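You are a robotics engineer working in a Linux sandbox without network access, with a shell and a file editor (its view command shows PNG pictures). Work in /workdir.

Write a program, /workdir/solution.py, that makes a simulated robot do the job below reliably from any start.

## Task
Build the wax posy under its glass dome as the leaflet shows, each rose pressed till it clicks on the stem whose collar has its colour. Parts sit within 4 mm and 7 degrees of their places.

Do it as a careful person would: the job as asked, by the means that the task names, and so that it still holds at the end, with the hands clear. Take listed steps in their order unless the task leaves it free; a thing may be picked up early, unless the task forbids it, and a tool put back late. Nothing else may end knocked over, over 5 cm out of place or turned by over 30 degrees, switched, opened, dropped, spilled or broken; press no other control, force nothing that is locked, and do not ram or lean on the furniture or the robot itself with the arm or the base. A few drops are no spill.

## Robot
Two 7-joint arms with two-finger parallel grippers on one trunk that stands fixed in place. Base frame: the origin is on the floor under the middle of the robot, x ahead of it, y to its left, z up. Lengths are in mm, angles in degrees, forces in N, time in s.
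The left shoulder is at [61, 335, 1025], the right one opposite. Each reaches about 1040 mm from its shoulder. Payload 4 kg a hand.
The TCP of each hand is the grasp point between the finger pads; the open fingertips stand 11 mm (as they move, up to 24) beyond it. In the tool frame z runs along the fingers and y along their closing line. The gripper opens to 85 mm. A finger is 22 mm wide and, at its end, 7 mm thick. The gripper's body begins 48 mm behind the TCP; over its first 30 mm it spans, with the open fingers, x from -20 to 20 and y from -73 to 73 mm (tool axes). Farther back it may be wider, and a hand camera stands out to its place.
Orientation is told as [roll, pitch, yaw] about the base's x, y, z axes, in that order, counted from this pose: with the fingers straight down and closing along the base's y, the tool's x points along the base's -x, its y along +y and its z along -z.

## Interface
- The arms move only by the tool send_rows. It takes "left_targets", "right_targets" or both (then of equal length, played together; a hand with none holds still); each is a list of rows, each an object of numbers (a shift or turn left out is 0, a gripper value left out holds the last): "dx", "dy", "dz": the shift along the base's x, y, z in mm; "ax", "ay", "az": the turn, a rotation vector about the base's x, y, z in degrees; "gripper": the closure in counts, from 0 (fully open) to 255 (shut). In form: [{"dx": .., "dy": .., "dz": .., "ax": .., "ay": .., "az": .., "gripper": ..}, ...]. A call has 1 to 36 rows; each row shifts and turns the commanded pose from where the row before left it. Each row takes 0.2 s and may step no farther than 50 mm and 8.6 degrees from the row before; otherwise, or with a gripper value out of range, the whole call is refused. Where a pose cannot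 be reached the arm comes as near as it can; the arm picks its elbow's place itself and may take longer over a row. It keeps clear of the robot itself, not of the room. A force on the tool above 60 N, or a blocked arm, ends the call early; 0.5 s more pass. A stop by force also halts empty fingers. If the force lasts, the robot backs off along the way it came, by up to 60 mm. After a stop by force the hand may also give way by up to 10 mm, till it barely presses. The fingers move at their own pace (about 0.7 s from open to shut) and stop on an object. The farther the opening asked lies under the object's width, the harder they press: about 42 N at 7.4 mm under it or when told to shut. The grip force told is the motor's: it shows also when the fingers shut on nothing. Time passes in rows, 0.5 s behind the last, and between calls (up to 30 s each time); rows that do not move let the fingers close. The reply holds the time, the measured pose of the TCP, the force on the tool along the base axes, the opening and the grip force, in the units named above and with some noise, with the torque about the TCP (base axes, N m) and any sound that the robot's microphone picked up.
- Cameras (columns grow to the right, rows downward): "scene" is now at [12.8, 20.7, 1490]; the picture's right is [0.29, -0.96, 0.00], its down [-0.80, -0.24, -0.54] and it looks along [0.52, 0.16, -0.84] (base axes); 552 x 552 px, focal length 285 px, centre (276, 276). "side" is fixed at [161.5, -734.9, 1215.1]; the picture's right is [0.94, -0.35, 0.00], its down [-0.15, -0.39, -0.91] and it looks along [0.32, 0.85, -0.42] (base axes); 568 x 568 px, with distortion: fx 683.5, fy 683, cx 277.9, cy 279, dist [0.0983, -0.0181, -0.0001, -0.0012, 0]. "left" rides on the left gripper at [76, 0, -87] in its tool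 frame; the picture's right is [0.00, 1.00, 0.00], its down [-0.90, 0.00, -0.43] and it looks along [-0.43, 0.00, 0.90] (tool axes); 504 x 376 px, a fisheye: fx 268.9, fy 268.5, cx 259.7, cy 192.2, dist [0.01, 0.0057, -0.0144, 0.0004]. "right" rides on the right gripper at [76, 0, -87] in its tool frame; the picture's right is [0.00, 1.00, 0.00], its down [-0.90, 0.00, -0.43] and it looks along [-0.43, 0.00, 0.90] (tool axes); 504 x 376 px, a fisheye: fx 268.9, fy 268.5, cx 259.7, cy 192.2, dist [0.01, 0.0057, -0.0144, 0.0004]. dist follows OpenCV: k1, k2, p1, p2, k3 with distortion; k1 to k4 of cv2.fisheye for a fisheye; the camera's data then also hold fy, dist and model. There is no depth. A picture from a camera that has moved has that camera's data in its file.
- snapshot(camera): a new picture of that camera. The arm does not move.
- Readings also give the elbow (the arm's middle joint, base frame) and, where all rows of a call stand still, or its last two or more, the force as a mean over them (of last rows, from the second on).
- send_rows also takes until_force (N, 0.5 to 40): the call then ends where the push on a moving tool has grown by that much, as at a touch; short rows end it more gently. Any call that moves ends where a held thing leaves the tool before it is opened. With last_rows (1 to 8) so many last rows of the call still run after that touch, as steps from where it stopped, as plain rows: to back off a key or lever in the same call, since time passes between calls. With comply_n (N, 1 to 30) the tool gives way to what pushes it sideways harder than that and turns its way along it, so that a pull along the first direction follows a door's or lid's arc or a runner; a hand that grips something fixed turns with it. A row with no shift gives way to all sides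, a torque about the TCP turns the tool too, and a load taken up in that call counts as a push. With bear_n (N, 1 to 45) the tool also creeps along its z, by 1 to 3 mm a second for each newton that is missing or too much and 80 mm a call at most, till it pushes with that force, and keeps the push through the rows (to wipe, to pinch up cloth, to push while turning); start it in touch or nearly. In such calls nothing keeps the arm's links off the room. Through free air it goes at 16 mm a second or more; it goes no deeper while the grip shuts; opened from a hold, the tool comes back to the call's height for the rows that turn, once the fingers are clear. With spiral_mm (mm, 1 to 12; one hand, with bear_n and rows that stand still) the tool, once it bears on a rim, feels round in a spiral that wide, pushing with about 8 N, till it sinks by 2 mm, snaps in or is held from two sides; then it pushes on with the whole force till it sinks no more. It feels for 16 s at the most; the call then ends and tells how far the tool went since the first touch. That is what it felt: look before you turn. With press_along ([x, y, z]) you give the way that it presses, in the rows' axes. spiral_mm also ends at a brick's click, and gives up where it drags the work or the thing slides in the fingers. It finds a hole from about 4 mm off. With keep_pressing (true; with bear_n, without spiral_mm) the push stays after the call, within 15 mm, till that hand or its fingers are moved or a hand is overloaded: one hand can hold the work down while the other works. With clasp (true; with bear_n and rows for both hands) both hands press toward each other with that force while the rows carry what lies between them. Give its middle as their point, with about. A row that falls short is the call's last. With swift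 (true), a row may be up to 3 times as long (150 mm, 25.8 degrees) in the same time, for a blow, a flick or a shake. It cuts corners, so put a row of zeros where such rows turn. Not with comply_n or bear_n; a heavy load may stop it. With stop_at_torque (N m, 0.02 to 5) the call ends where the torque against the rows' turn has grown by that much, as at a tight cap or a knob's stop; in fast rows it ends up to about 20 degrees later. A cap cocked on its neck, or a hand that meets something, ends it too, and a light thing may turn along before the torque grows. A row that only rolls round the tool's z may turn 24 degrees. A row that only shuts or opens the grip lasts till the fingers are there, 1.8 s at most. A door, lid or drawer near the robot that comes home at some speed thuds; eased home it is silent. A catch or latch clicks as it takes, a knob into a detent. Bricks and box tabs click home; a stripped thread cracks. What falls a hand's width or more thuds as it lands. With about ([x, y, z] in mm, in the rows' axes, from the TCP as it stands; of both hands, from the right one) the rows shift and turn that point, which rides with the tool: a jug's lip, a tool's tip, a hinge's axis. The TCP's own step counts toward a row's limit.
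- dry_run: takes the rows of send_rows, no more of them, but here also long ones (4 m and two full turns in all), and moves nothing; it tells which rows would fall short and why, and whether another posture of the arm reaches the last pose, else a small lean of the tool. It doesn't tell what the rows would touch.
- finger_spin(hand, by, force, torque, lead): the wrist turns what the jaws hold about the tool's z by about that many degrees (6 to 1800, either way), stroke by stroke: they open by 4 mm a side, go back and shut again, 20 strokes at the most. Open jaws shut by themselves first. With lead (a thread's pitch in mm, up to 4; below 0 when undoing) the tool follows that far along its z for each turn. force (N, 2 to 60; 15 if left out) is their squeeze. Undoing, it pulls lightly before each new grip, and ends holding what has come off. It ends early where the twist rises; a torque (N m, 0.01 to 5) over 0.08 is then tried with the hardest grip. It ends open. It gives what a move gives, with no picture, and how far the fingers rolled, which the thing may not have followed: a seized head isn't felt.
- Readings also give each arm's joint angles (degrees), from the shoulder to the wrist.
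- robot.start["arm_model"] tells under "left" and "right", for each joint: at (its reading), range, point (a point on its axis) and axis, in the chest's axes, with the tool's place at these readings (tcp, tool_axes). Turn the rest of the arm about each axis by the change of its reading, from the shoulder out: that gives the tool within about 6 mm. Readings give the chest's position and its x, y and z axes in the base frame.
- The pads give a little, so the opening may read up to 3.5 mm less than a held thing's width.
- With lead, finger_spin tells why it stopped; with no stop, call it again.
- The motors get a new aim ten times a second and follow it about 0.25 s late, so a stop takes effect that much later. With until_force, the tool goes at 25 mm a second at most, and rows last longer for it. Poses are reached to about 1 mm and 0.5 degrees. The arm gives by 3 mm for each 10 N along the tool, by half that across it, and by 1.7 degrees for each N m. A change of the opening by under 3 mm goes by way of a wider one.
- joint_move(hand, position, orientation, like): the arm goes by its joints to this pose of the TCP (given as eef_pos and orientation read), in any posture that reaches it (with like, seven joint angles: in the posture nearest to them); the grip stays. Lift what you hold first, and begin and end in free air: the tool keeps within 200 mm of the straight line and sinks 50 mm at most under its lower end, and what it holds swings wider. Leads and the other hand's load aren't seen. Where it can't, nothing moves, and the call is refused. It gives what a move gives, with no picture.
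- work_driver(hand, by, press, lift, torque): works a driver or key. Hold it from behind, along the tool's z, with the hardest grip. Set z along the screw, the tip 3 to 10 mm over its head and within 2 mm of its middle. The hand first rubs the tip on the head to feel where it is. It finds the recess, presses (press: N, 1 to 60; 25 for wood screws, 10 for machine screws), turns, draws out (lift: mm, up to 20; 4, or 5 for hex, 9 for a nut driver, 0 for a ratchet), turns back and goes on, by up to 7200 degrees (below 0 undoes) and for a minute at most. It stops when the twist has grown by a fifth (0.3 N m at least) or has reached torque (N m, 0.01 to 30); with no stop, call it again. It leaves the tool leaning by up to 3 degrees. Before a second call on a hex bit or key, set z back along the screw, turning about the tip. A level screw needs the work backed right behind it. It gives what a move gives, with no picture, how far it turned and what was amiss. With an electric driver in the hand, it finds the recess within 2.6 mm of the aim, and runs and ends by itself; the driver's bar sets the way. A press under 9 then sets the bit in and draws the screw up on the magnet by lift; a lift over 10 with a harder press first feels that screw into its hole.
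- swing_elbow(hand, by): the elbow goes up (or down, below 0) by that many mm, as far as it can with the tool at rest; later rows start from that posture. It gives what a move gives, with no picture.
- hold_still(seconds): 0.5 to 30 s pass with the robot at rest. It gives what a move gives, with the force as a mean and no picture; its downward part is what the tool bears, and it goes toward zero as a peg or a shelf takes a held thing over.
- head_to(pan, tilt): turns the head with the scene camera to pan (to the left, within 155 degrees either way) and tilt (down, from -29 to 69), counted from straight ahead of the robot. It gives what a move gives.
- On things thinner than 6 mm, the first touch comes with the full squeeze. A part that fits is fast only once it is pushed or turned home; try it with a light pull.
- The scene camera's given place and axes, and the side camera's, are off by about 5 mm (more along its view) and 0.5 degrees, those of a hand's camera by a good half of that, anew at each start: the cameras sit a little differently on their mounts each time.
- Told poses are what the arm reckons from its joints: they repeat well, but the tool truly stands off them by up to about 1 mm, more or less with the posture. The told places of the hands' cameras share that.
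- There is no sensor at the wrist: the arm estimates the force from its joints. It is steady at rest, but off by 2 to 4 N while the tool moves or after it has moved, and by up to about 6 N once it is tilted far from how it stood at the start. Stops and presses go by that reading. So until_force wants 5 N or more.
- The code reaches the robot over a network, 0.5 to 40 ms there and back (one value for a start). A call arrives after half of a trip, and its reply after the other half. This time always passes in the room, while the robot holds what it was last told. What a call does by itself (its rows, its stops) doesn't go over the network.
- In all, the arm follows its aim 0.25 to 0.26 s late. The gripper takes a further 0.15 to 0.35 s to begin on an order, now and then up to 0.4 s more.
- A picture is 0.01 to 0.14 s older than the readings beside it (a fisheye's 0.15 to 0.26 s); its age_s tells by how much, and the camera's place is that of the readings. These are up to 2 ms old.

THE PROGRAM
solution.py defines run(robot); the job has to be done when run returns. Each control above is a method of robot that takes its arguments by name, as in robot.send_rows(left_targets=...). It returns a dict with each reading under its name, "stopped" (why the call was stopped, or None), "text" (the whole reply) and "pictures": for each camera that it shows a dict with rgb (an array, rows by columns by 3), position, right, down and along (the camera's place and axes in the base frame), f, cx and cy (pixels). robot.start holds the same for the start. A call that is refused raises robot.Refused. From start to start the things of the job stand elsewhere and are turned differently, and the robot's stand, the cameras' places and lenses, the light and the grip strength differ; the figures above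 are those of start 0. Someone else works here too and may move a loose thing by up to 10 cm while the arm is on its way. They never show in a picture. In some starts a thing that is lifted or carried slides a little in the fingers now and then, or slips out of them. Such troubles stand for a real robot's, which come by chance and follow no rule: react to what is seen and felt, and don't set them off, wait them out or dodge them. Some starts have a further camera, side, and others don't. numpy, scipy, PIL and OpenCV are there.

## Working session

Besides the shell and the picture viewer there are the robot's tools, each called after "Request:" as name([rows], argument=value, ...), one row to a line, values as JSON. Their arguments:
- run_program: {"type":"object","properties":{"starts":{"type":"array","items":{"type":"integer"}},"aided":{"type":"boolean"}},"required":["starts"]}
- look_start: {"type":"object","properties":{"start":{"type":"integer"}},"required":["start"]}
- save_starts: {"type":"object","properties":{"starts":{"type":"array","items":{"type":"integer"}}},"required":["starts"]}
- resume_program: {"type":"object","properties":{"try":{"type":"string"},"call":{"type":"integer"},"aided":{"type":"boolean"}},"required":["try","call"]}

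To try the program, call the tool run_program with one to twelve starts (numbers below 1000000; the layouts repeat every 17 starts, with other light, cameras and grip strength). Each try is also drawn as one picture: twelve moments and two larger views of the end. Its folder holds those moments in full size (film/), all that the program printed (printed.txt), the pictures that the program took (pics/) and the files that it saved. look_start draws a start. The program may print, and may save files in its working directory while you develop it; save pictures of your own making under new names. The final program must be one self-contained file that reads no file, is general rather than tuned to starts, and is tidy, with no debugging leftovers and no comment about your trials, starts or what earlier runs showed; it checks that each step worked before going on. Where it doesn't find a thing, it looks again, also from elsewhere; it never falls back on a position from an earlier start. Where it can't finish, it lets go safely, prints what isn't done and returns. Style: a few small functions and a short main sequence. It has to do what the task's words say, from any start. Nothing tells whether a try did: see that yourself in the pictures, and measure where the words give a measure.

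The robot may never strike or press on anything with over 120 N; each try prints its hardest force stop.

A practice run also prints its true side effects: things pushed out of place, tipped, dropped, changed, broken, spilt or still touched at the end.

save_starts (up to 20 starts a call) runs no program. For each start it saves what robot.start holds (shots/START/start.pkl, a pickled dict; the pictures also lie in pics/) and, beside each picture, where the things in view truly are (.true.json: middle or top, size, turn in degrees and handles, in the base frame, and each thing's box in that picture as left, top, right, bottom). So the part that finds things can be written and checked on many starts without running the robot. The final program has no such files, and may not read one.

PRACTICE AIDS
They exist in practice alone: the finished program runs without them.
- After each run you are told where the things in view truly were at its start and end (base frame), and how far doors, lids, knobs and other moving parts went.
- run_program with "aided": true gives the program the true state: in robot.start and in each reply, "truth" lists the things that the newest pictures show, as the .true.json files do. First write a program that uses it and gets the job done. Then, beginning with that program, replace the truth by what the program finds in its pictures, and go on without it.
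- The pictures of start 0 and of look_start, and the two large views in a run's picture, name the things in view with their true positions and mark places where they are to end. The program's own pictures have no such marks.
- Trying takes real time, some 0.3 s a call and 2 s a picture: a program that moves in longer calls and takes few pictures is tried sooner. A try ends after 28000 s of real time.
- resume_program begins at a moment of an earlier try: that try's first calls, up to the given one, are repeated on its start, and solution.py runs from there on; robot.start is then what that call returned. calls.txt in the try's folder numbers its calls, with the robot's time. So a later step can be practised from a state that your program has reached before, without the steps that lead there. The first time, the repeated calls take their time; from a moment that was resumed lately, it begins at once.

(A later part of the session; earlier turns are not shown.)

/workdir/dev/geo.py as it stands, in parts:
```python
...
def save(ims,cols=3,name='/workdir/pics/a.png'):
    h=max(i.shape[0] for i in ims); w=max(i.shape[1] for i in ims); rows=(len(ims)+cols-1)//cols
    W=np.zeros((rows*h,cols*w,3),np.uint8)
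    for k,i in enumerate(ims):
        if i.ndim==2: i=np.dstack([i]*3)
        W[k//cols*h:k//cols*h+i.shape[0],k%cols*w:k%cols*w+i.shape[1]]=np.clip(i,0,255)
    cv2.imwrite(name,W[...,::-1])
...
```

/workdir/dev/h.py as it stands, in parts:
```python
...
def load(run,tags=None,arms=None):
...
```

```bash
cd /workdir; cat src/40_scene.py; cat src/15_shapes.py
```

```text
# ---------------------------------------------------------------- the parts, and finding them

class Part:
    """A piece of the kit. It is found by the patch of its colour that lies round its mark, and held at its grip."""
    rests = [(0, 0)]                # tilts in which it comes to rest, each with the height of what it rests on
    turns = [0]                     # headings to try while it stands upright
    odd_rests = []                  # further ways of lying, to try when it is looked at closely
    spins = range(0, 360, 15)       # turns about its axis that change nothing
    leans = (20, 28, 12, 36, 44)    # angles of the hand to its axis, the best first
    pinches = (0,)                  # how far along its axis from the grip it may also be pinched
    bite = 6                        # how far from the fingertips it is held
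    depth, leeway = 9, 9            # how far it goes into its seat, and by what angle it may seem to be off there
    clicks = False                  # whether it is pressed on till it clicks
    least, sure = 0.6, 0.84         # the scores from which it counts as found, and as needing no closer look
    hovers = (90, 45)               # heights over its seat from which to measure first the hold and then the seat
    slack = (2.5, .7, 2.5, 1.5, 4, 2)   # how far it may shift and turn in the fingers, in the tool's axes
    play = (4, 4, 2, 0.1, 0.1, 0)       # how far it may shift and turn in its seat, in its own axes
    # where to try it in turn: so far ahead of its seat, aside of it and twisted
    probes = ((0, 0, 0), (0, 0, 0), (2, 0, 0), (-2, 0, 0), (0, 2, 0), (0, -2, 0), (3.5, 0, 0), (-3.5, 0, 0))

    def __init__(self, name, shape, colour, mark, radius, grip=None, width=0):
        self.name, self.shape, self.colour, self.radius, self.width = name, shape, colour, radius, width
        self.mark, self.grip, self.wax = np.array(mark, float), np.array(grip or mark, float), WAX.get(colour, colour)
        self.corners = np.vstack([piece.corners for piece in shape if piece.colour != 'cover'])
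        self.held_shape = self.seated_shape = self.bulk = shape
        self.pose, self.support, self.done, self.doubtful, self.clicked = None, None, False, False, False
        self.score, self.merit, self.failures, self.missed_at, self.laid_at = 0, 0, [], [], []

    def forget(self):
        self.pose, self.merit = None, 0

    def placed(self, R, spot, floor):
        """The pose in which the part, turned by R, touches a floor of that height with its mark over the spot."""
        return pose(R, np.r_[spot[:2] - (R @ self.mark)[:2], floor - (self.corners @ R[2]).min()])

    def resting(self, tilt, turn, spot, floor):
        return self.placed(rot(z=turn) @ rot(x=-tilt), spot, floor)

    @cached_property
    def lyings(self):
        """The tilts and orientations in which the part can lie on the bare table."""
        tilts = [tilt for tilt, floor in self.rests if not floor]
        return [(tilt, pose(rot(x=-tilt) @ rot(z=spin))) for tilt, spin in product(tilts, self.spins)]

    def seats(self):
        return [seat @ pose(rot(z=spin)) for seat in self.places() for spin in self.spins]

    def is_seated(self):
        return any(np.linalg.norm(apply(self.pose - seat, self.mark)) < 5
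                   and turn_between(seat, self.pose) < self.leeway for seat in self.seats())

    def has_its_colour(self, T, views):
        return True

    def refresh(self, views):
        """Measures the part anew where it stands; tells whether it is still there."""
        T, share = fit(self.seated_shape, self.pose, views, self.play)
        if share > 0.3 and abs(T[2, 3] - self.pose[2, 3]) < 4:
            self.pose = T
        return self.pose is T


class Base(Part):
    def __init__(self):
        super().__init__('base', BASE_SHAPE, 'walnut', (0, 0, 18), 68)


class Holder(Part):
    turns, spins, leans = range(0, 120, 20), (0, 120, 240), (0, 12, 20, -12, 28)
    odd_rests, hovers, leeway = [(0, 10), (0, 27)], (60, 35), 4
    play = (4, 4, 2, 0.3, 0.3, 3)

    def __init__(self, base):
        super().__init__('holder', holder_shape(False), 'green', (0, 0, 8), 46, (0, 0, 27), 16)
        self.support, self.seated_shape = base, holder_shape(True)

    def places(self):
        return [pose(p=self.support.pose[:3, 3] + 18 * UP)]

    def place(self, circle, direction):
        """The floor of the socket that lies in this direction from the middle."""
        turn = wrap(heading(self.pose[:3, 0]), 120) + direction
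        return pose(rot(z=turn - 90), self.pose[:3, 3] + circle * toward(turn) + 6 * UP)


class Leaf(Part):
    rests = [(73, 0), (73, 10), (-115, 0), (-115, 10)]
    odd_rests = list(product((55, 73, 90, -80, -110), (2, 8, 14, 22, 32)))
    turns, spins, leans, depth = range(0, 360, 20), (0,), (28, 36, 20, 44, 14, 56), 11
    pinches, slack, play = (0, -8, -17, 5, -26), (2.5, .7, 2.5, 4.5, 4, 6), (1, 1, 1.5, 4, 3, 4)
    probes = ((0, 0, 0), (0, 0, 0), (0, 0, 4), (0, 0, -4), (1.5, 0, 0), (-1.5, 0, 0), (0, 1.5, 0), (0, -1.5, 0))

    def __init__(self, holder, leaves):
        super().__init__('leaf', leaf_shape(), 'leaf', (0, 3, 33), 10, (0, 3, 34), 22.8)
        self.support, self.leaves = holder, leaves

    def places(self):
        slots = [self.support.place(SLOT_CIRCLE, direction) for direction in SLOTS]
        filled = [leaf.pose[:3, 3] for leaf in self.leaves if leaf.done]
        return [slot for slot in slots if all(np.linalg.norm(slot[:3, 3] - foot) > 20 for foot in filled)]


class Stem(Part):
    rests = [(0, 10), (87, 0), (87, 10)]
    odd_rests = list(product((50, 70, 90, 110), (2, 10, 22, 32)))
    least, sure = 0.38, 0.5
    slack, play = (.8, .7, 2.5, 1.5, 4, 2), (0.7, 0.7, 1, 3, 3, 0)

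    def __init__(self, holder, colour):
        self.length, self.direction = STEMS[colour]
        super().__init__(colour + ' stem', stem_shape(colour, self.length, 12), WAX[colour], (0, 0, self.length - 12),
                         4.5, width=9.6)
        self.depth, self.pinches = 26 if self.direction is None else 13, range(0, 8 - self.length, -10)
        self.support, self.hovers = holder, (min(150, 2.2 * self.length), self.depth + 30)
        self.held_shape = stem_shape(colour, self.length)
        self.seated_shape = stem_shape(colour, self.length, self.depth)
        self.bulk = self.shape + [Piece('cover', lathe((5.5, self.length), count=12))]

    def places(self):
        return [self.support.place(0 if self.direction is None else SOCKET_CIRCLE, self.direction or 0)]

    def has_its_colour(self, T, views):
        """Red and pink collars differ only in how deep their colour is."""
        return (presence(self, T, views, 'deep rosy') > 0.3 * presence(self, T, views)) == self.name.startswith('red')

    def refresh(self, views):
        holder_seen = self.support.refresh(views)
        self.pose = pose(self.pose[:3, :3], self.places()[0][:3, 3])
        seen = super().refresh(views) and presence(self, self.pose, views) > 0.3
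        if not seen:
            self.pose = self.places()[0]
        return seen or holder_seen


class Rose(Part):
    rests = list(product((0, 60, -180), (0, 10)))
    odd_rests = list(product((30, 60, 100, 140, 180), (2, 12, 22, 32)))
    bite, depth, hovers, clicks = 10, 8, (60, 36), True
    play = (2, 2, 1.5, 2, 2, 0)

    def __init__(self, stem, colour):
        super().__init__(colour + ' rose', rose_shape(colour), colour, (0, 0, 23), 18, (0, 0, 25), 38)
        self.support = stem

    def places(self):
        return [pose(p=apply(self.support.pose, self.support.length * UP) - self.depth * UP)]


class Dome(Part):
    leans, bite, hovers = (0, 12, 20, -12, 28), 11, (150, 22)
    play = (3, 3, 3, 1, 1, 0)

    def __init__(self, base):
        super().__init__('dome', DOME_SHAPE, 'yellow', (0, 0, 174), 11, (0, 0, 176), 22)
        self.support = base

    def places(self):
        return [pose(p=self.support.pose[:3, 3] + 17.5 * UP)]


def presence(part, T, views, colour=None):
    """How much of the patch round a part's mark shows this colour, or else its own."""
    mark, shares = apply(T, part.mark), []
    for view in views:
        size = part.radius * view.focal[0] / np.linalg.norm(mark - view.eye[:3, 3])
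        pixels = view.pixels(mark) + size * lathe((0.5, 0), (0.85, 0), count=16)[:, :2]
        shares += list(view.sample(view.masks[colour or part.colour], pixels)[view.sample(view.free, pixels) > 0.9])
    return np.mean(shares) if shares else 0.


def patches(part, views, heights, allowed):
    """Places, the likeliest first, at which all views show a patch of the part's colour and size."""
    spots = []
    for view in views:
        mask = cv2.morphologyEx(view.masks[part.colour], cv2.MORPH_CLOSE, np.ones((3, 3)))
        depth = cv2.GaussianBlur(cv2.distanceTransform(mask, cv2.DIST_L2, 5), (0, 0), 1.5)
        peaks = np.argwhere((depth == cv2.dilate(depth, np.ones((7, 7)))) & (depth * view.free > 0.07 * part.radius))
        spots += [view.at_height(peaks[:, ::-1], z) for z in heights]
    spots = np.vstack(spots)
    spots, best = spots[allowed(spots)][:30000], []
    if not len(spots):
        return best
    votes, voters = 0, 0.5
    for view in views:
        pixels = view.pixels(spots)
        size = part.radius * view.focal[0] / np.linalg.norm(spots - view.eye[:3, 3], axis=1)
        rings = (pixels[:, None] + size[:, None, None] * ring[:, :2]
                 for ring in (lathe((0.3, 0), (0.7, 0), count=8), lathe((1.6, 0), count=16)))
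        inner, outer = (view.sample(view.masks[part.colour], ring).mean(1) for ring in rings)
        free = view.sample(view.free, pixels)
        votes, voters = votes + free * (inner - outer), voters + free
    score = votes / voters
    while score.max() > min(0.35, 0.017 * part.radius) and len(best) < 10:
        best.append(spots[score.argmax()])
        score[apart(spots, best[-1]) < max(part.radius, 12)] = 0
    return best


Match = namedtuple('Match', 'score pose usual')
Ground = namedtuple('Ground', 'height relief')


def settle(part, guess, views, ground, usual=True):
    """Fits a part that lies about: at the height and tilt of the guess or, unless it lies as usual, in any way."""
    mark, upright = apply(guess, part.mark), guess[2, 2] > 0.99
    turn = 0 if upright and len(part.turns) == 1 else 10
    reach = min(12, 2600 / min(np.linalg.norm(view.eye[:3, 3] - mark) for view in views))
    spread = [4, 4, 0, 0, 0, turn] if usual else [4, 4, 3, 6, 6, turn]
    T, share = fit(part.shape, guess, views, spread, pose(p=mark), reach)
    corners = apply(T, part.corners)
    afloat, sunk = (corners[:, 2] - ground.relief[cells(corners)]).min(), ground.height - corners[:, 2].min()
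    likely = 0.03 * usual + 0.03 * upright - 0.02 * np.clip(max(afloat, sunk) - 5, 0, 15)
    return Match(0.6 * overlap(part.shape, T, views) + 0.4 * share + likely, T, usual)


def improve(part, match, views, ground):
    """Tries a part that lies in an odd way rolled and tipped in all ways, for as long as that helps."""
    middle = part.corners.mean(0)
    for _ in range(3):
        centre, across = apply(match.pose, middle), unit(np.cross(match.pose[:3, 2] + [1e-3, 0, 0], UP))
        turns = [rot(*tip * across) @ match.pose[:3, :3] @ rot(z=roll) for tip in (0, -20, 20, -40, 40)
                 for roll in range(0, 360, 30 * len(part.spins))]
        guesses = [pose(R, centre - R @ middle + up * UP) for R in turns for up in (0, -5, 5)]
        guesses = best_first((overlap(part.shape, T, views), T) for T in guesses)[:8]
        better = best_first(settle(part, T, views, ground, False) for _, T in guesses)[0]
        if better.score < match.score + 0.01:
            break
        match = better
    return match


def telling(views, spot):
    """Up to four views that show the spot from close by and from different sides."""
    ways = {view: view.eye[:3, 3] - spot for view in views if view.sees(spot[None])[0]}
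    chosen = sorted(ways, key=lambda view: np.linalg.norm(ways[view]))[:1]
    while len(chosen) < min(4, len(ways)):
        chosen.append(max(ways, key=lambda view: min(angle(ways[view], ways[other]) for other in chosen)
                          / np.linalg.norm(ways[view]) ** 3))
    return chosen


def recognise(part, views, ground, allowed, rests):
    """What may be the part in these views, lying in one of these ways or nearly so; the best match first."""
    heights = [apply(part.resting(tilt, 0, UP, ground.height + floor), part.mark)[2] for tilt, floor in rests]
    found = []
    for spot in patches(part, views, heights, allowed):
        near, guesses = telling(views, spot), []
        for (tilt, floor), height in zip(rests, heights):
            if abs(height - spot[2]) < 13 and near:
                centre = near[0].at_height(near[0].pixels(spot), height)
                turns = range(0, 360, 20) if tilt % 180 else part.turns
                poses = [part.resting(tilt, turn, centre, ground.height + floor) for turn in turns]
                scores = np.array([overlap(part.shape, T, near) for T in poses])
                peaks = (scores >= np.roll(scores, 1)) & (scores >= np.roll(scores, -1)) | (tilt == 0)
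                guesses += [Match(scores[i], poses[i], (tilt, floor) in part.rests) for i in np.flatnonzero(peaks)]
        guesses = best_first(guesses)[:max(6, len(rests) // 2)]
        if guesses and guesses[0].score > max([0.1] + [0.45 * score for score, *_ in found]):
            matches = best_first(settle(part, guess.pose, near, ground) for guess in guesses if guess.usual)
            matches += [settle(part, match.pose, near, ground) for match in matches[:1]]
            if not matches or matches[-1].score < 0.9:
                matches += [settle(part, guess.pose, near, ground, False) for guess in guesses]
            found += [(match.score, match, near) for match in best_first(matches)[:1]
                      if part.has_its_colour(match.pose, near)]
    found = best_first(found)
    if found and found[0][0] < part.sure and len(rests) > len(part.rests):
        return best_first(improve(part, match, near, ground) for _, match, near in found[:2])
    return [match for _, match, _ in found]


# ---------------------------------------------------------------- shapes
# A shape is a list of convex pieces. A part's origin is the middle of its foot and z is its upright axis.

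Piece = namedtuple('Piece', 'colour corners rough', defaults=[1])


def box(x, y, z):
    return np.array([(a, b, c) for a in x for b in y for c in z], float)


def lathe(*profile, count=48):
    """Points on circles given as (radius, height)."""
    circle = np.array([toward(a) for a in np.linspace(0, 360, count, endpoint=False)])
    return np.vstack([radius * circle + z * UP for radius, z in profile])


def mirrored(points, axis):
    return points * (1 - 2 * np.eye(3)[axis])


def fingertip(opening):
    """How far the fingertips stand beyond the TCP."""
    return np.sqrt(57.5 ** 2 - (opening / 2 - 5.6) ** 2) - 33


def finger_boxes(opening):
    """Lower and upper corners, in the tool's frame, of boxes that hold the fingers, their links and the palm."""
    y, z = opening / 2, fingertip(opening)
    one = np.array([[(-11, y, z - 38), (11, y + 7, z)], [(-8, y + 7, z - 38), (8, y + 14, z - 6)],
                    [(-19.5, y + 2, z - 66), (19.5, y + 32, z - 33)],
                    [(-19.5, min(y, 12), -100), (19.5, 60 + 0.15 * opening, z - 50)]])
    return np.vstack([one, np.sort(mirrored(one, 1), axis=1), [[(-20, -38, -100), (20, 38, -46)]]])


PAD_EDGE = np.array([(11, 0, z) for z in np.linspace(-37.7, -10, 6)] + [(0, 0, 0)]
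                    + [(5.6, 0, -5.4) + 5.4 * toward(a)[[0, 2, 1]] for a in range(0, 91, 15)])
PAD_FACE = np.vstack([PAD_EDGE, mirrored(PAD_EDGE, 0)])


def pad_shape(view):
    """The dark rubber and the light edge of both finger pads."""
    at = np.array([0, view.opening / 2 + 0.15, fingertip(view.opening)])
    one = [Piece('rubber', np.vstack([PAD_FACE, PAD_FACE + [0, 1.35, 0]]) + at),
           Piece('steel', box([11], [1.35, 6.6], [-37.7, -18]) + at)]
    return one + [Piece(piece.colour, mirrored(piece.corners, 1)) for piece in one]


def holder_shape(seated):
    shape = [Piece('green', lathe((46, 5 * seated), (46, 5), count=72)),
             Piece('green', lathe((8, 5), (8, 32), count=24)), Piece('hole', lathe((2.6, 29.9), count=24))]
    for turn in (0, 120, 240):
        socket, slot = SOCKET_CIRCLE * toward(turn), pose(rot(z=turn + 60), SLOT_CIRCLE * toward(turn + 60))
        shape += [Piece('green', lathe((6.3, 5), (6.3, 19.2), count=24) + socket),
                  Piece('hole', lathe((2.6, 17.9), count=24) + socket),
                  Piece('green', apply(slot, box([-5.9, 5.9], [-9.5, 9.5], [5, 16.7]))),
                  Piece('hole', apply(slot, box([-3.5, 3.5], [-7.4, 7.4], [17])))]
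    return shape


def leaf_shape():
    """The blade bends toward +y."""
    edge = np.array([(8.4, -0.6, 22), (10.1, -0.3, 26), (11.5, 1.1, 30), (11.8, 2.9, 34), (10.9, 5.2, 38),
                     (8.7, 7.9, 41.5), (5.5, 11.2, 44.5), (0, 14.9, 47.4)])
    rib = edge * [0, 1, 1] - edge[:, :1] * [0, 0.25, 0]
    return [Piece('green', box([-6, 6], [-2.1, 2.1], [0, 13])),
            Piece('green', box([-7.6, 7.6], [-2.7, 2.7], [12.7, 22.3])),
            Piece('green', np.vstack([edge, mirrored(edge, 0), rib]))]


def stem_shape(colour, length, sunk=0):
    shape = [Piece('shaft', lathe((1.8, 0), *((2.4, z) for z in np.linspace(1, length - 17, 6)), count=16)),
             Piece(WAX[colour], lathe((2.4, -18.8), (4.9, -14.8), (4.9, -8), count=24) + length * UP),
             Piece('shaft', lathe((2.4, length - 8), (2.4, length - 1), (1.8, length), count=16))]
    return shape + [Piece('cover', lathe((7, 0), (7, sunk), count=16))] * (sunk > 0)


def rose_shape(colour):
    return [Piece('green', lathe((6, 0), (7.9, 10), count=24)),
            Piece(WAX[colour], lathe((7.9, 10), (15.5, 15.5), (17.9, 19.5), (19.8, 25), (17.1, 29.5), (10.5, 34)), 3)]


def rest_shape(width, length, upright, places):
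    return [Piece('wood', box([-width / 2, width / 2], [-length / 2, length / 2], [7, 10])),
            *(Piece('cover', upright + [x, y, 0]) for x, y in places)]


REST_SHAPES = [rest_shape(109, 109, lathe((2, 18), count=6), [(x, y) for x in (-35, 35) for y in (-35, 35)]),
               rest_shape(38, 159, lathe((6.3, 24), count=12), [(0, y) for y in (-60, -20, 20, 60)]),
               rest_shape(38, 139, box([-6, 6], [-9.5, 9.5], [21]), [(0, y) for y in (-48, 0, 48)])]
BASE_SHAPE = [Piece('walnut', lathe((71.7, 2.2), (71.7, 9), (63.5, 18), (52, 27), count=96))]
DOME_SHAPE = [Piece('yellow', lathe((10.7, 171), (10.7, 181.5), (8.5, 183.5), count=24)),
              Piece('yellow', lathe((11.9, 159), (6, 162), count=24)),
              Piece('gilt', lathe((58.7, 1), (58.7, 6), count=72)), Piece('within gilt', lathe((54.5, 3.5), count=72)),
              Piece('glass', lathe((58, 0), (58, 125), (45, 148), (20, 160), count=36))]
```

View /workdir/pics/ends_b.png

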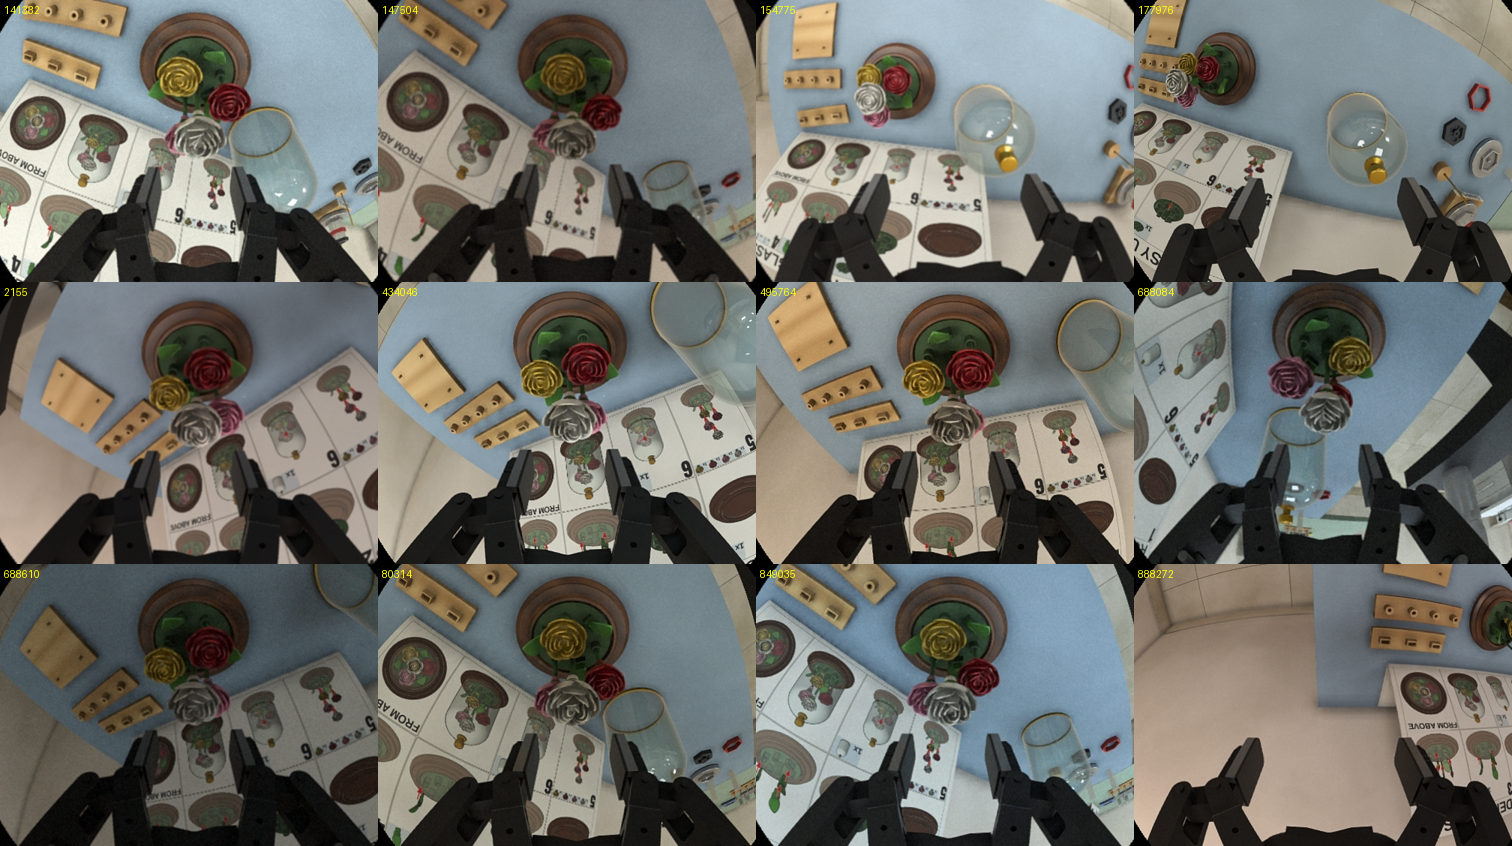

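```bash
cd /workdir; cat > dev/lean.py <<'E'
import glob,pickle,sys,numpy as np
np.set_printoptions(suppress=True,precision=1,linewidth=200)
SN={'yellow':'short stem','red':'medium stem','pink':'long stem','white':'tall stem'}
r=sorted(glob.glob('/workdir/runs/%s*/log.pkl'%sys.argv[1]))[int(sys.argv[2])]
L=pickle.load(open(r,'rb')); print(r); print(L[-1]['truth'][0])
for c,s in SN.items():
    last=None
    for i,l in enumerate(L):
        t={x['name']:x for x in l['truth']}
        if s in t and 'green stem holder' in t and np.linalg.norm(np.subtract(t[s]['centre'],t['green stem holder']['centre'])[:2])<35:
            ro=t.get(c+' wax rose'); 
            on = ro and np.linalg.norm(np.subtract(ro['centre'],t[s]['centre'])[:2])<8
            k=(t[s]['tilt'],bool(on),l['tag'][:12] if 0 else 0)
            if k!=last: print(c,i,'%.0f'%l['t'],l['tag'],'stem',t[s]['centre'],t[s]['tilt'],'rose',on and (ro['centre'],ro['tilt']), 'holder', t['green stem holder']['centre'], t['green stem holder']['yaw'])
            last=k
E
python3 dev/lean.py 026 0; python3 dev/lean.py 026 1
```

```text
/workdir/runs/026_start284751/log.pkl
{'name': 'green stem holder', 'centre': [449.0, 50.0, 774.0], 'size': [92.0, 92.0, 32.0], 'yaw': 148.0, 'tilt': 0, 'foot_top_z': [758.0, 790.0]}
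yellow 63 676 aim<put<install_one stem [434.0, 26.0, 876.0] 1 rose False holder [450.0, 50.0, 774.0] 149.0
yellow 65 686 aim<put<install_one stem [434.0, 24.0, 876.0] 2 rose False holder [449.0, 50.0, 774.0] 149.0
yellow 66 688 aim<put<install_one stem [433.0, 23.0, 827.0] 1 rose False holder [449.0, 50.0, 774.0] 149.0
yellow 67 697 insert<put<install_one stem [433.0, 24.0, 785.0] 3 rose False holder [449.0, 49.0, 774.0] 148.0
yellow 68 700 put<install_one<install stem [434.0, 25.0, 785.0] 0 rose False holder [449.0, 49.0, 774.0] 148.0
yellow 92 872 aim<put<install_one stem [434.0, 25.0, 785.0] 0 rose ([433.0, 27.0, 873.0], 0) holder [449.0, 50.0, 774.0] 148.0
yellow 94 883 put<install_one<install stem [434.0, 25.0, 785.0] 1 rose ([434.0, 25.0, 815.0], 1) holder [449.0, 50.0, 774.0] 148.0
yellow 99 920 put<install_one<install stem [434.0, 25.0, 785.0] 0 rose ([434.0, 25.0, 815.0], 0) holder [449.0, 50.0, 774.0] 148.0
red 71 731 aim<put<install_one stem [435.0, 75.0, 911.0] 1 rose False holder [449.0, 49.0, 774.0] 148.0
red 73 742 insert<put<install_one stem [436.0, 75.0, 791.0] 0 rose False holder [450.0, 50.0, 774.0] 148.0
red 97 909 aim<put<install_one stem [435.0, 75.0, 791.0] 0 rose ([436.0, 74.0, 886.0], 1) holder [449.0, 50.0, 774.0] 148.0
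pink 77 766 aim<put<install_one stem [478.0, 49.0, 946.0] 1 rose False holder [450.0, 50.0, 774.0] 148.0
pink 80 781 put<install_one<install stem [478.0, 49.0, 798.0] 0 rose False holder [449.0, 50.0, 774.0] 148.0
pink 102 943 aim<put<install_one stem [478.0, 49.0, 798.0] 0 rose ([477.0, 49.0, 899.0], 1) holder [449.0, 50.0, 774.0] 148.0
pink 104 954 put<install_one<install stem [479.0, 49.0, 798.0] 1 rose ([479.0, 49.0, 841.0], 1) holder [449.0, 50.0, 774.0] 148.0
pink 109 998 put<install_one<install stem [478.0, 49.0, 798.0] 0 rose ([479.0, 49.0, 841.0], 0) holder [449.0, 50.0, 774.0] 148.0
white 83 801 aim<put<install_one stem [447.0, 51.0, 961.0] 0 rose False holder [449.0, 50.0, 774.0] 148.0
white 84 804 aim<put<install_one stem [448.0, 50.0, 866.0] 1 rose False holder [449.0, 50.0, 774.0] 148.0
white 86 819 put<install_one<install stem [450.0, 50.0, 813.0] 2 rose False holder [449.0, 50.0, 774.0] 148.0
white 107 987 aim<put<install_one stem [450.0, 50.0, 813.0] 2 rose ([450.0, 53.0, 927.0], 0) holder [449.0, 50.0, 774.0] 148.0
/workdir/runs/026_start32480/log.pkl
{'name': 'green stem holder', 'centre': [600.0, 50.0, 774.0], 'size': [92.0, 92.0, 32.0], 'yaw': 150.0, 'tilt': 0, 'foot_top_z': [758.0, 790.0]}
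yellow 69 724 aim<put<install_one stem [584.0, 25.0, 877.0] 1 rose False holder [600.0, 50.0, 774.0] 150.0
yellow 72 738 put<install_one<install stem [586.0, 26.0, 785.0] 0 rose False holder [600.0, 50.0, 774.0] 150.0
yellow 115 1084 aim<put<install_one stem [586.0, 25.0, 785.0] 0 rose ([585.0, 26.0, 873.0], 0) holder [601.0, 50.0, 774.0] 151.0
red 95 956 aim<put<install_one stem [586.0, 76.0, 912.0] 1 rose False holder [600.0, 50.0, 774.0] 150.0
red 96 959 aim<put<install_one stem [586.0, 76.0, 834.0] 2 rose False holder [600.0, 50.0, 774.0] 150.0
red 97 968 insert<put<install_one stem [586.0, 76.0, 792.0] 1 rose False holder [600.0, 51.0, 774.0] 150.0
red 98 971 put<install_one<install stem [586.0, 76.0, 791.0] 0 rose False holder [600.0, 51.0, 774.0] 150.0
red 120 1122 aim<put<install_one stem [586.0, 75.0, 791.0] 0 rose ([587.0, 77.0, 887.0], 0) holder [600.0, 50.0, 774.0] 150.0
red 122 1134 put<install_one<install stem [586.0, 75.0, 791.0] 1 rose ([586.0, 75.0, 828.0], 1) holder [600.0, 50.0, 774.0] 150.0
red 127 1165 put<install_one<install stem [586.0, 74.0, 791.0] 0 rose ([586.0, 74.0, 828.0], 0) holder [600.0, 50.0, 774.0] 150.0
pink 101 998 aim<put<install_one stem [629.0, 50.0, 948.0] 0 rose False holder [600.0, 51.0, 774.0] 150.0
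pink 102 1000 aim<put<install_one stem [629.0, 51.0, 946.0] 7 rose False holder [600.0, 51.0, 774.0] 150.0
pink 103 1002 aim<put<install_one stem [628.0, 50.0, 946.0] 11 rose False holder [600.0, 51.0, 774.0] 150.0
pink 104 1005 aim<put<install_one stem [631.0, 50.0, 839.0] 2 rose False holder [600.0, 51.0, 774.0] 150.0
pink 105 1014 insert<put<install_one stem [631.0, 51.0, 798.0] 3 rose False holder [601.0, 51.0, 774.0] 150.0
pink 111 1052 insert<put<install_one stem [629.0, 50.0, 798.0] 0 rose False holder [601.0, 50.0, 774.0] 151.0
pink 125 1154 aim<put<install_one stem [629.0, 50.0, 798.0] 0 rose ([633.0, 50.0, 900.0], 0) holder [600.0, 50.0, 774.0] 150.0
white 109 1038 aim<put<install_one stem [603.0, 49.0, 961.0] 0 rose False holder [601.0, 51.0, 774.0] 150.0
white 110 1040 aim<put<install_one stem [603.0, 49.0, 867.0] 1 rose False holder [601.0, 51.0, 774.0] 150.0
white 111 1052 insert<put<install_one stem [602.0, 49.0, 814.0] 2 rose False holder [601.0, 50.0, 774.0] 151.0
white 112 1056 put<install_one<install stem [600.0, 50.0, 812.0] 0 rose False holder [601.0, 50.0, 774.0] 151.0
white 130 1187 aim<put<install_one stem [600.0, 50.0, 812.0] 0 rose ([601.0, 49.0, 929.0], 0) holder [600.0, 50.0, 774.0] 150.0
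white 132 1198 put<install_one<install stem [600.0, 50.0, 812.0] 1 rose ([599.0, 51.0, 870.0], 1) holder [600.0, 50.0, 774.0] 150.0
white 137 1240 aim<put<install_one stem [600.0, 50.0, 812.0] 2 rose ([598.0, 51.0, 870.0], 2) holder [600.0, 50.0, 774.0] 150.0
```

```bash
cd /workdir; cat > dev/lean2.py <<'E'
import glob,pickle,sys,numpy as np
SN={'yellow':('short stem',240,815),'red':('medium stem',120,828),'pink':('long stem',0,841),'white':('tall stem',None,870)}
for r in sorted(sum((glob.glob('/workdir/runs/%s*/log.pkl'%a) for a in sys.argv[1:]),[])):
  L=pickle.load(open(r,'rb')); print(r.split('/')[-2])
  for c,(s,d,z) in SN.items():
    out=[]; before=None; last=None
    for i,l in enumerate(L):
        t={x['name']:x for x in l['truth']}
        h=t.get('green stem holder'); ro=t.get(c+' wax rose')
        if not h or not ro: continue
        a=np.radians((h['yaw']-30+60)%120-60+(d or 0)); so=np.array(h['centre'][:2])+(0 if d is None else 29.1)*np.array([np.cos(a),np.sin(a)])
        off=np.array(ro['centre'][:2])-so
        if np.linalg.norm(off)<10:
            if abs(ro['centre'][2]-z)>1.5: before=(t[s]['tilt'] if s in t else '?', np.round(off)); continue
            if last is None or np.linalg.norm(off-last)>1.6: out.append('%d:%s(%.0f,%.0f)t%d'%(l['t'],l['tag'][:3],*off,ro['tilt'])); last=off
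            end=np.linalg.norm(off)
    if out: print('   %-6s'%c,'stem tilt %s hover %s |'%(before or ('?','?')),' '.join(out),'| end %.1f'%end)
E
python3 dev/lean2.py 026
python3 - <<'E'
import glob
from PIL import Image
p=sorted(glob.glob('runs/030_start849035/pics/*.png'),key=lambda f:int(f.split('/')[-1].split('_')[0]))
sheet=Image.new('RGB',(504*3,376))
for j,k in enumerate((-24,-14,-2)): sheet.paste(Image.open(p[k]).convert('RGB'),(504*j,0))
sheet.save('pics/ends_c.png')
E
```

```text
026_start284751
   yellow stem tilt 0 hover [ 0. -0.] | 883:put(0,-0)t1 | end 0.5
   red    stem tilt 0 hover [ 1. -1.] | 919:put(1,-1)t0 | end 1.0
   pink   stem tilt 0 hover [-2.  0.] | 953:put(1,0)t1 | end 0.9
   white  stem tilt 2 hover [3. 3.] | 997:put(2,2)t2 | end 2.8
026_start32480
   yellow stem tilt 0 hover [0. 0.] | 1095:put(1,-1)t0 | end 0.6
   red    stem tilt 0 hover [ 1. -1.] | 1133:put(1,-0)t1 | end 1.3
   pink   stem tilt 0 hover [1. 0.] | 1165:put(-0,0)t0 | end 0.1
   white  stem tilt 0 hover [1. 0.] | 1198:put(-1,1)t1 | end 2.2
026_start399605
   yellow stem tilt 0 hover [-0.  1.] | 550:put(-0,-3)t3 | end 2.4
   red    stem tilt 0 hover [ 2. -0.] | 588:put(-0,-1)t0 | end 0.8
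   pink   stem tilt 0 hover [ 1. -1.] | 620:put(-1,3)t3 | end 4.2
   white  stem tilt 0 hover [1. 0.] | 652:put(0,0)t0 | end 0.0
026_start590691
   yellow stem tilt 0 hover [ 1. -2.] | 989:put(2,2)t3 | end 2.7
   red    stem tilt 0 hover [ 1. -0.] | 1028:put(2,-3)t3 | end 2.7
   pink   stem tilt 0 hover [-0.  1.] | 1059:put(-0,1)t0 | end 1.3
   white  stem tilt 0 hover [1. 1.] | 1205:put(1,1)t0 | end 1.4
026_start694144
   yellow stem tilt 0 hover [-0. -0.] | 729:put(-0,-0)t1 | end 1.0
   red    stem tilt 0 hover [ 0. -1.] | 766:put(-1,-1)t1 | end 0.5
   pink   stem tilt 0 hover [-0. -0.] | 798:put(1,-0)t1 | end 1.0
   white  stem tilt 0 hover [0. 0.] | 830:put(1,1)t1 | end 1.4
026_start726605
   yellow stem tilt 0 hover [-0. -1.] | 806:put(-2,-2)t3 | end 2.3
   red    stem tilt 0 hover [-1. -0.] | 847:put(0,-1)t1 889:put(0,1)t0 | end 0.6
   pink   stem tilt 0 hover [-1.  2.] | 889:put(3,2)t3 | end 3.3
   white  stem tilt 0 hover [-1.  1.] | 920:put(0,1)t0 | end 1.0
026_start769408
   yellow stem tilt 0 hover [-1. -1.] | 677:put(-0,-2)t3 | end 1.9
   red    stem tilt 0 hover [0. 1.] | 712:put(1,1)t1 | end 0.6
   pink   stem tilt 3 hover [1. 3.] | 745:put(1,3)t3 | end 4.1
   white  stem tilt 0 hover [0. 1.] | 778:put(0,0)t0 811:put(1,2)t1 | end 2.2
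026_start824490
   yellow stem tilt 0 hover [-0. -2.] | 753:put(-0,-2)t3 | end 2.1
   red    stem tilt 0 hover [0. 2.] | 791:put(0,-0)t0 | end 0.5
   pink   stem tilt 0 hover [-1. -0.] | 825:put(-0,1)t0 | end 0.5
   white  stem tilt 0 hover [-1. -1.] | 906:put(0,-1)t0 | end 0.0
026_start826593
   yellow stem tilt 0 hover [ 0. -1.] | 621:put(1,-2)t3 | end 2.6
   red    stem tilt 0 hover [-0.  0.] | 658:put(-0,0)t1 | end 0.1
   pink   stem tilt 0 hover [-0.  0.] | 689:put(1,0)t1 | end 0.5
   white  stem tilt 0 hover [-1.  1.] | 723:put(2,0)t1 | end 2.0
026_start886095
   yellow stem tilt 0 hover [ 1. -0.] | 700:put(-1,-1)t3 | end 2.4
   red    stem tilt 0 hover [ 1. -1.] | 736:put(2,0)t1 | end 1.0
   pink   stem tilt 0 hover [-2.  2.] | 777:put(-1,2)t2 | end 2.3
   white  stem tilt 0 hover [2. 2.] | 809:put(2,2)t1 | end 2.8
026_start936422
   yellow stem tilt 0 hover [ 1. -0.] | 641:put(-0,-0)t1 | end 0.9
   red    stem tilt 0 hover [ 0. -0.] | 675:put(0,1)t0 | end 0.6
   pink   stem tilt 0 hover [1. 1.] | 708:put(-0,1)t0 | end 0.5
   white  stem tilt 0 hover [1. 0.] | 740:put(-1,2)t1 | end 2.2
026_start937709
   yellow stem tilt 0 hover [ 1. -1.] | 860:put(-1,1)t1 967:put(1,-0)t0 | end 1.0
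   red    stem tilt 0 hover [-0. -0.] | 895:put(-0,1)t0 | end 0.5
   pink   stem tilt 0 hover [-0. -2.] | 928:put(-2,4)t3 | end 4.5
   white  stem tilt 0 hover [1. 0.] | 967:put(0,2)t1 | end 2.0
```

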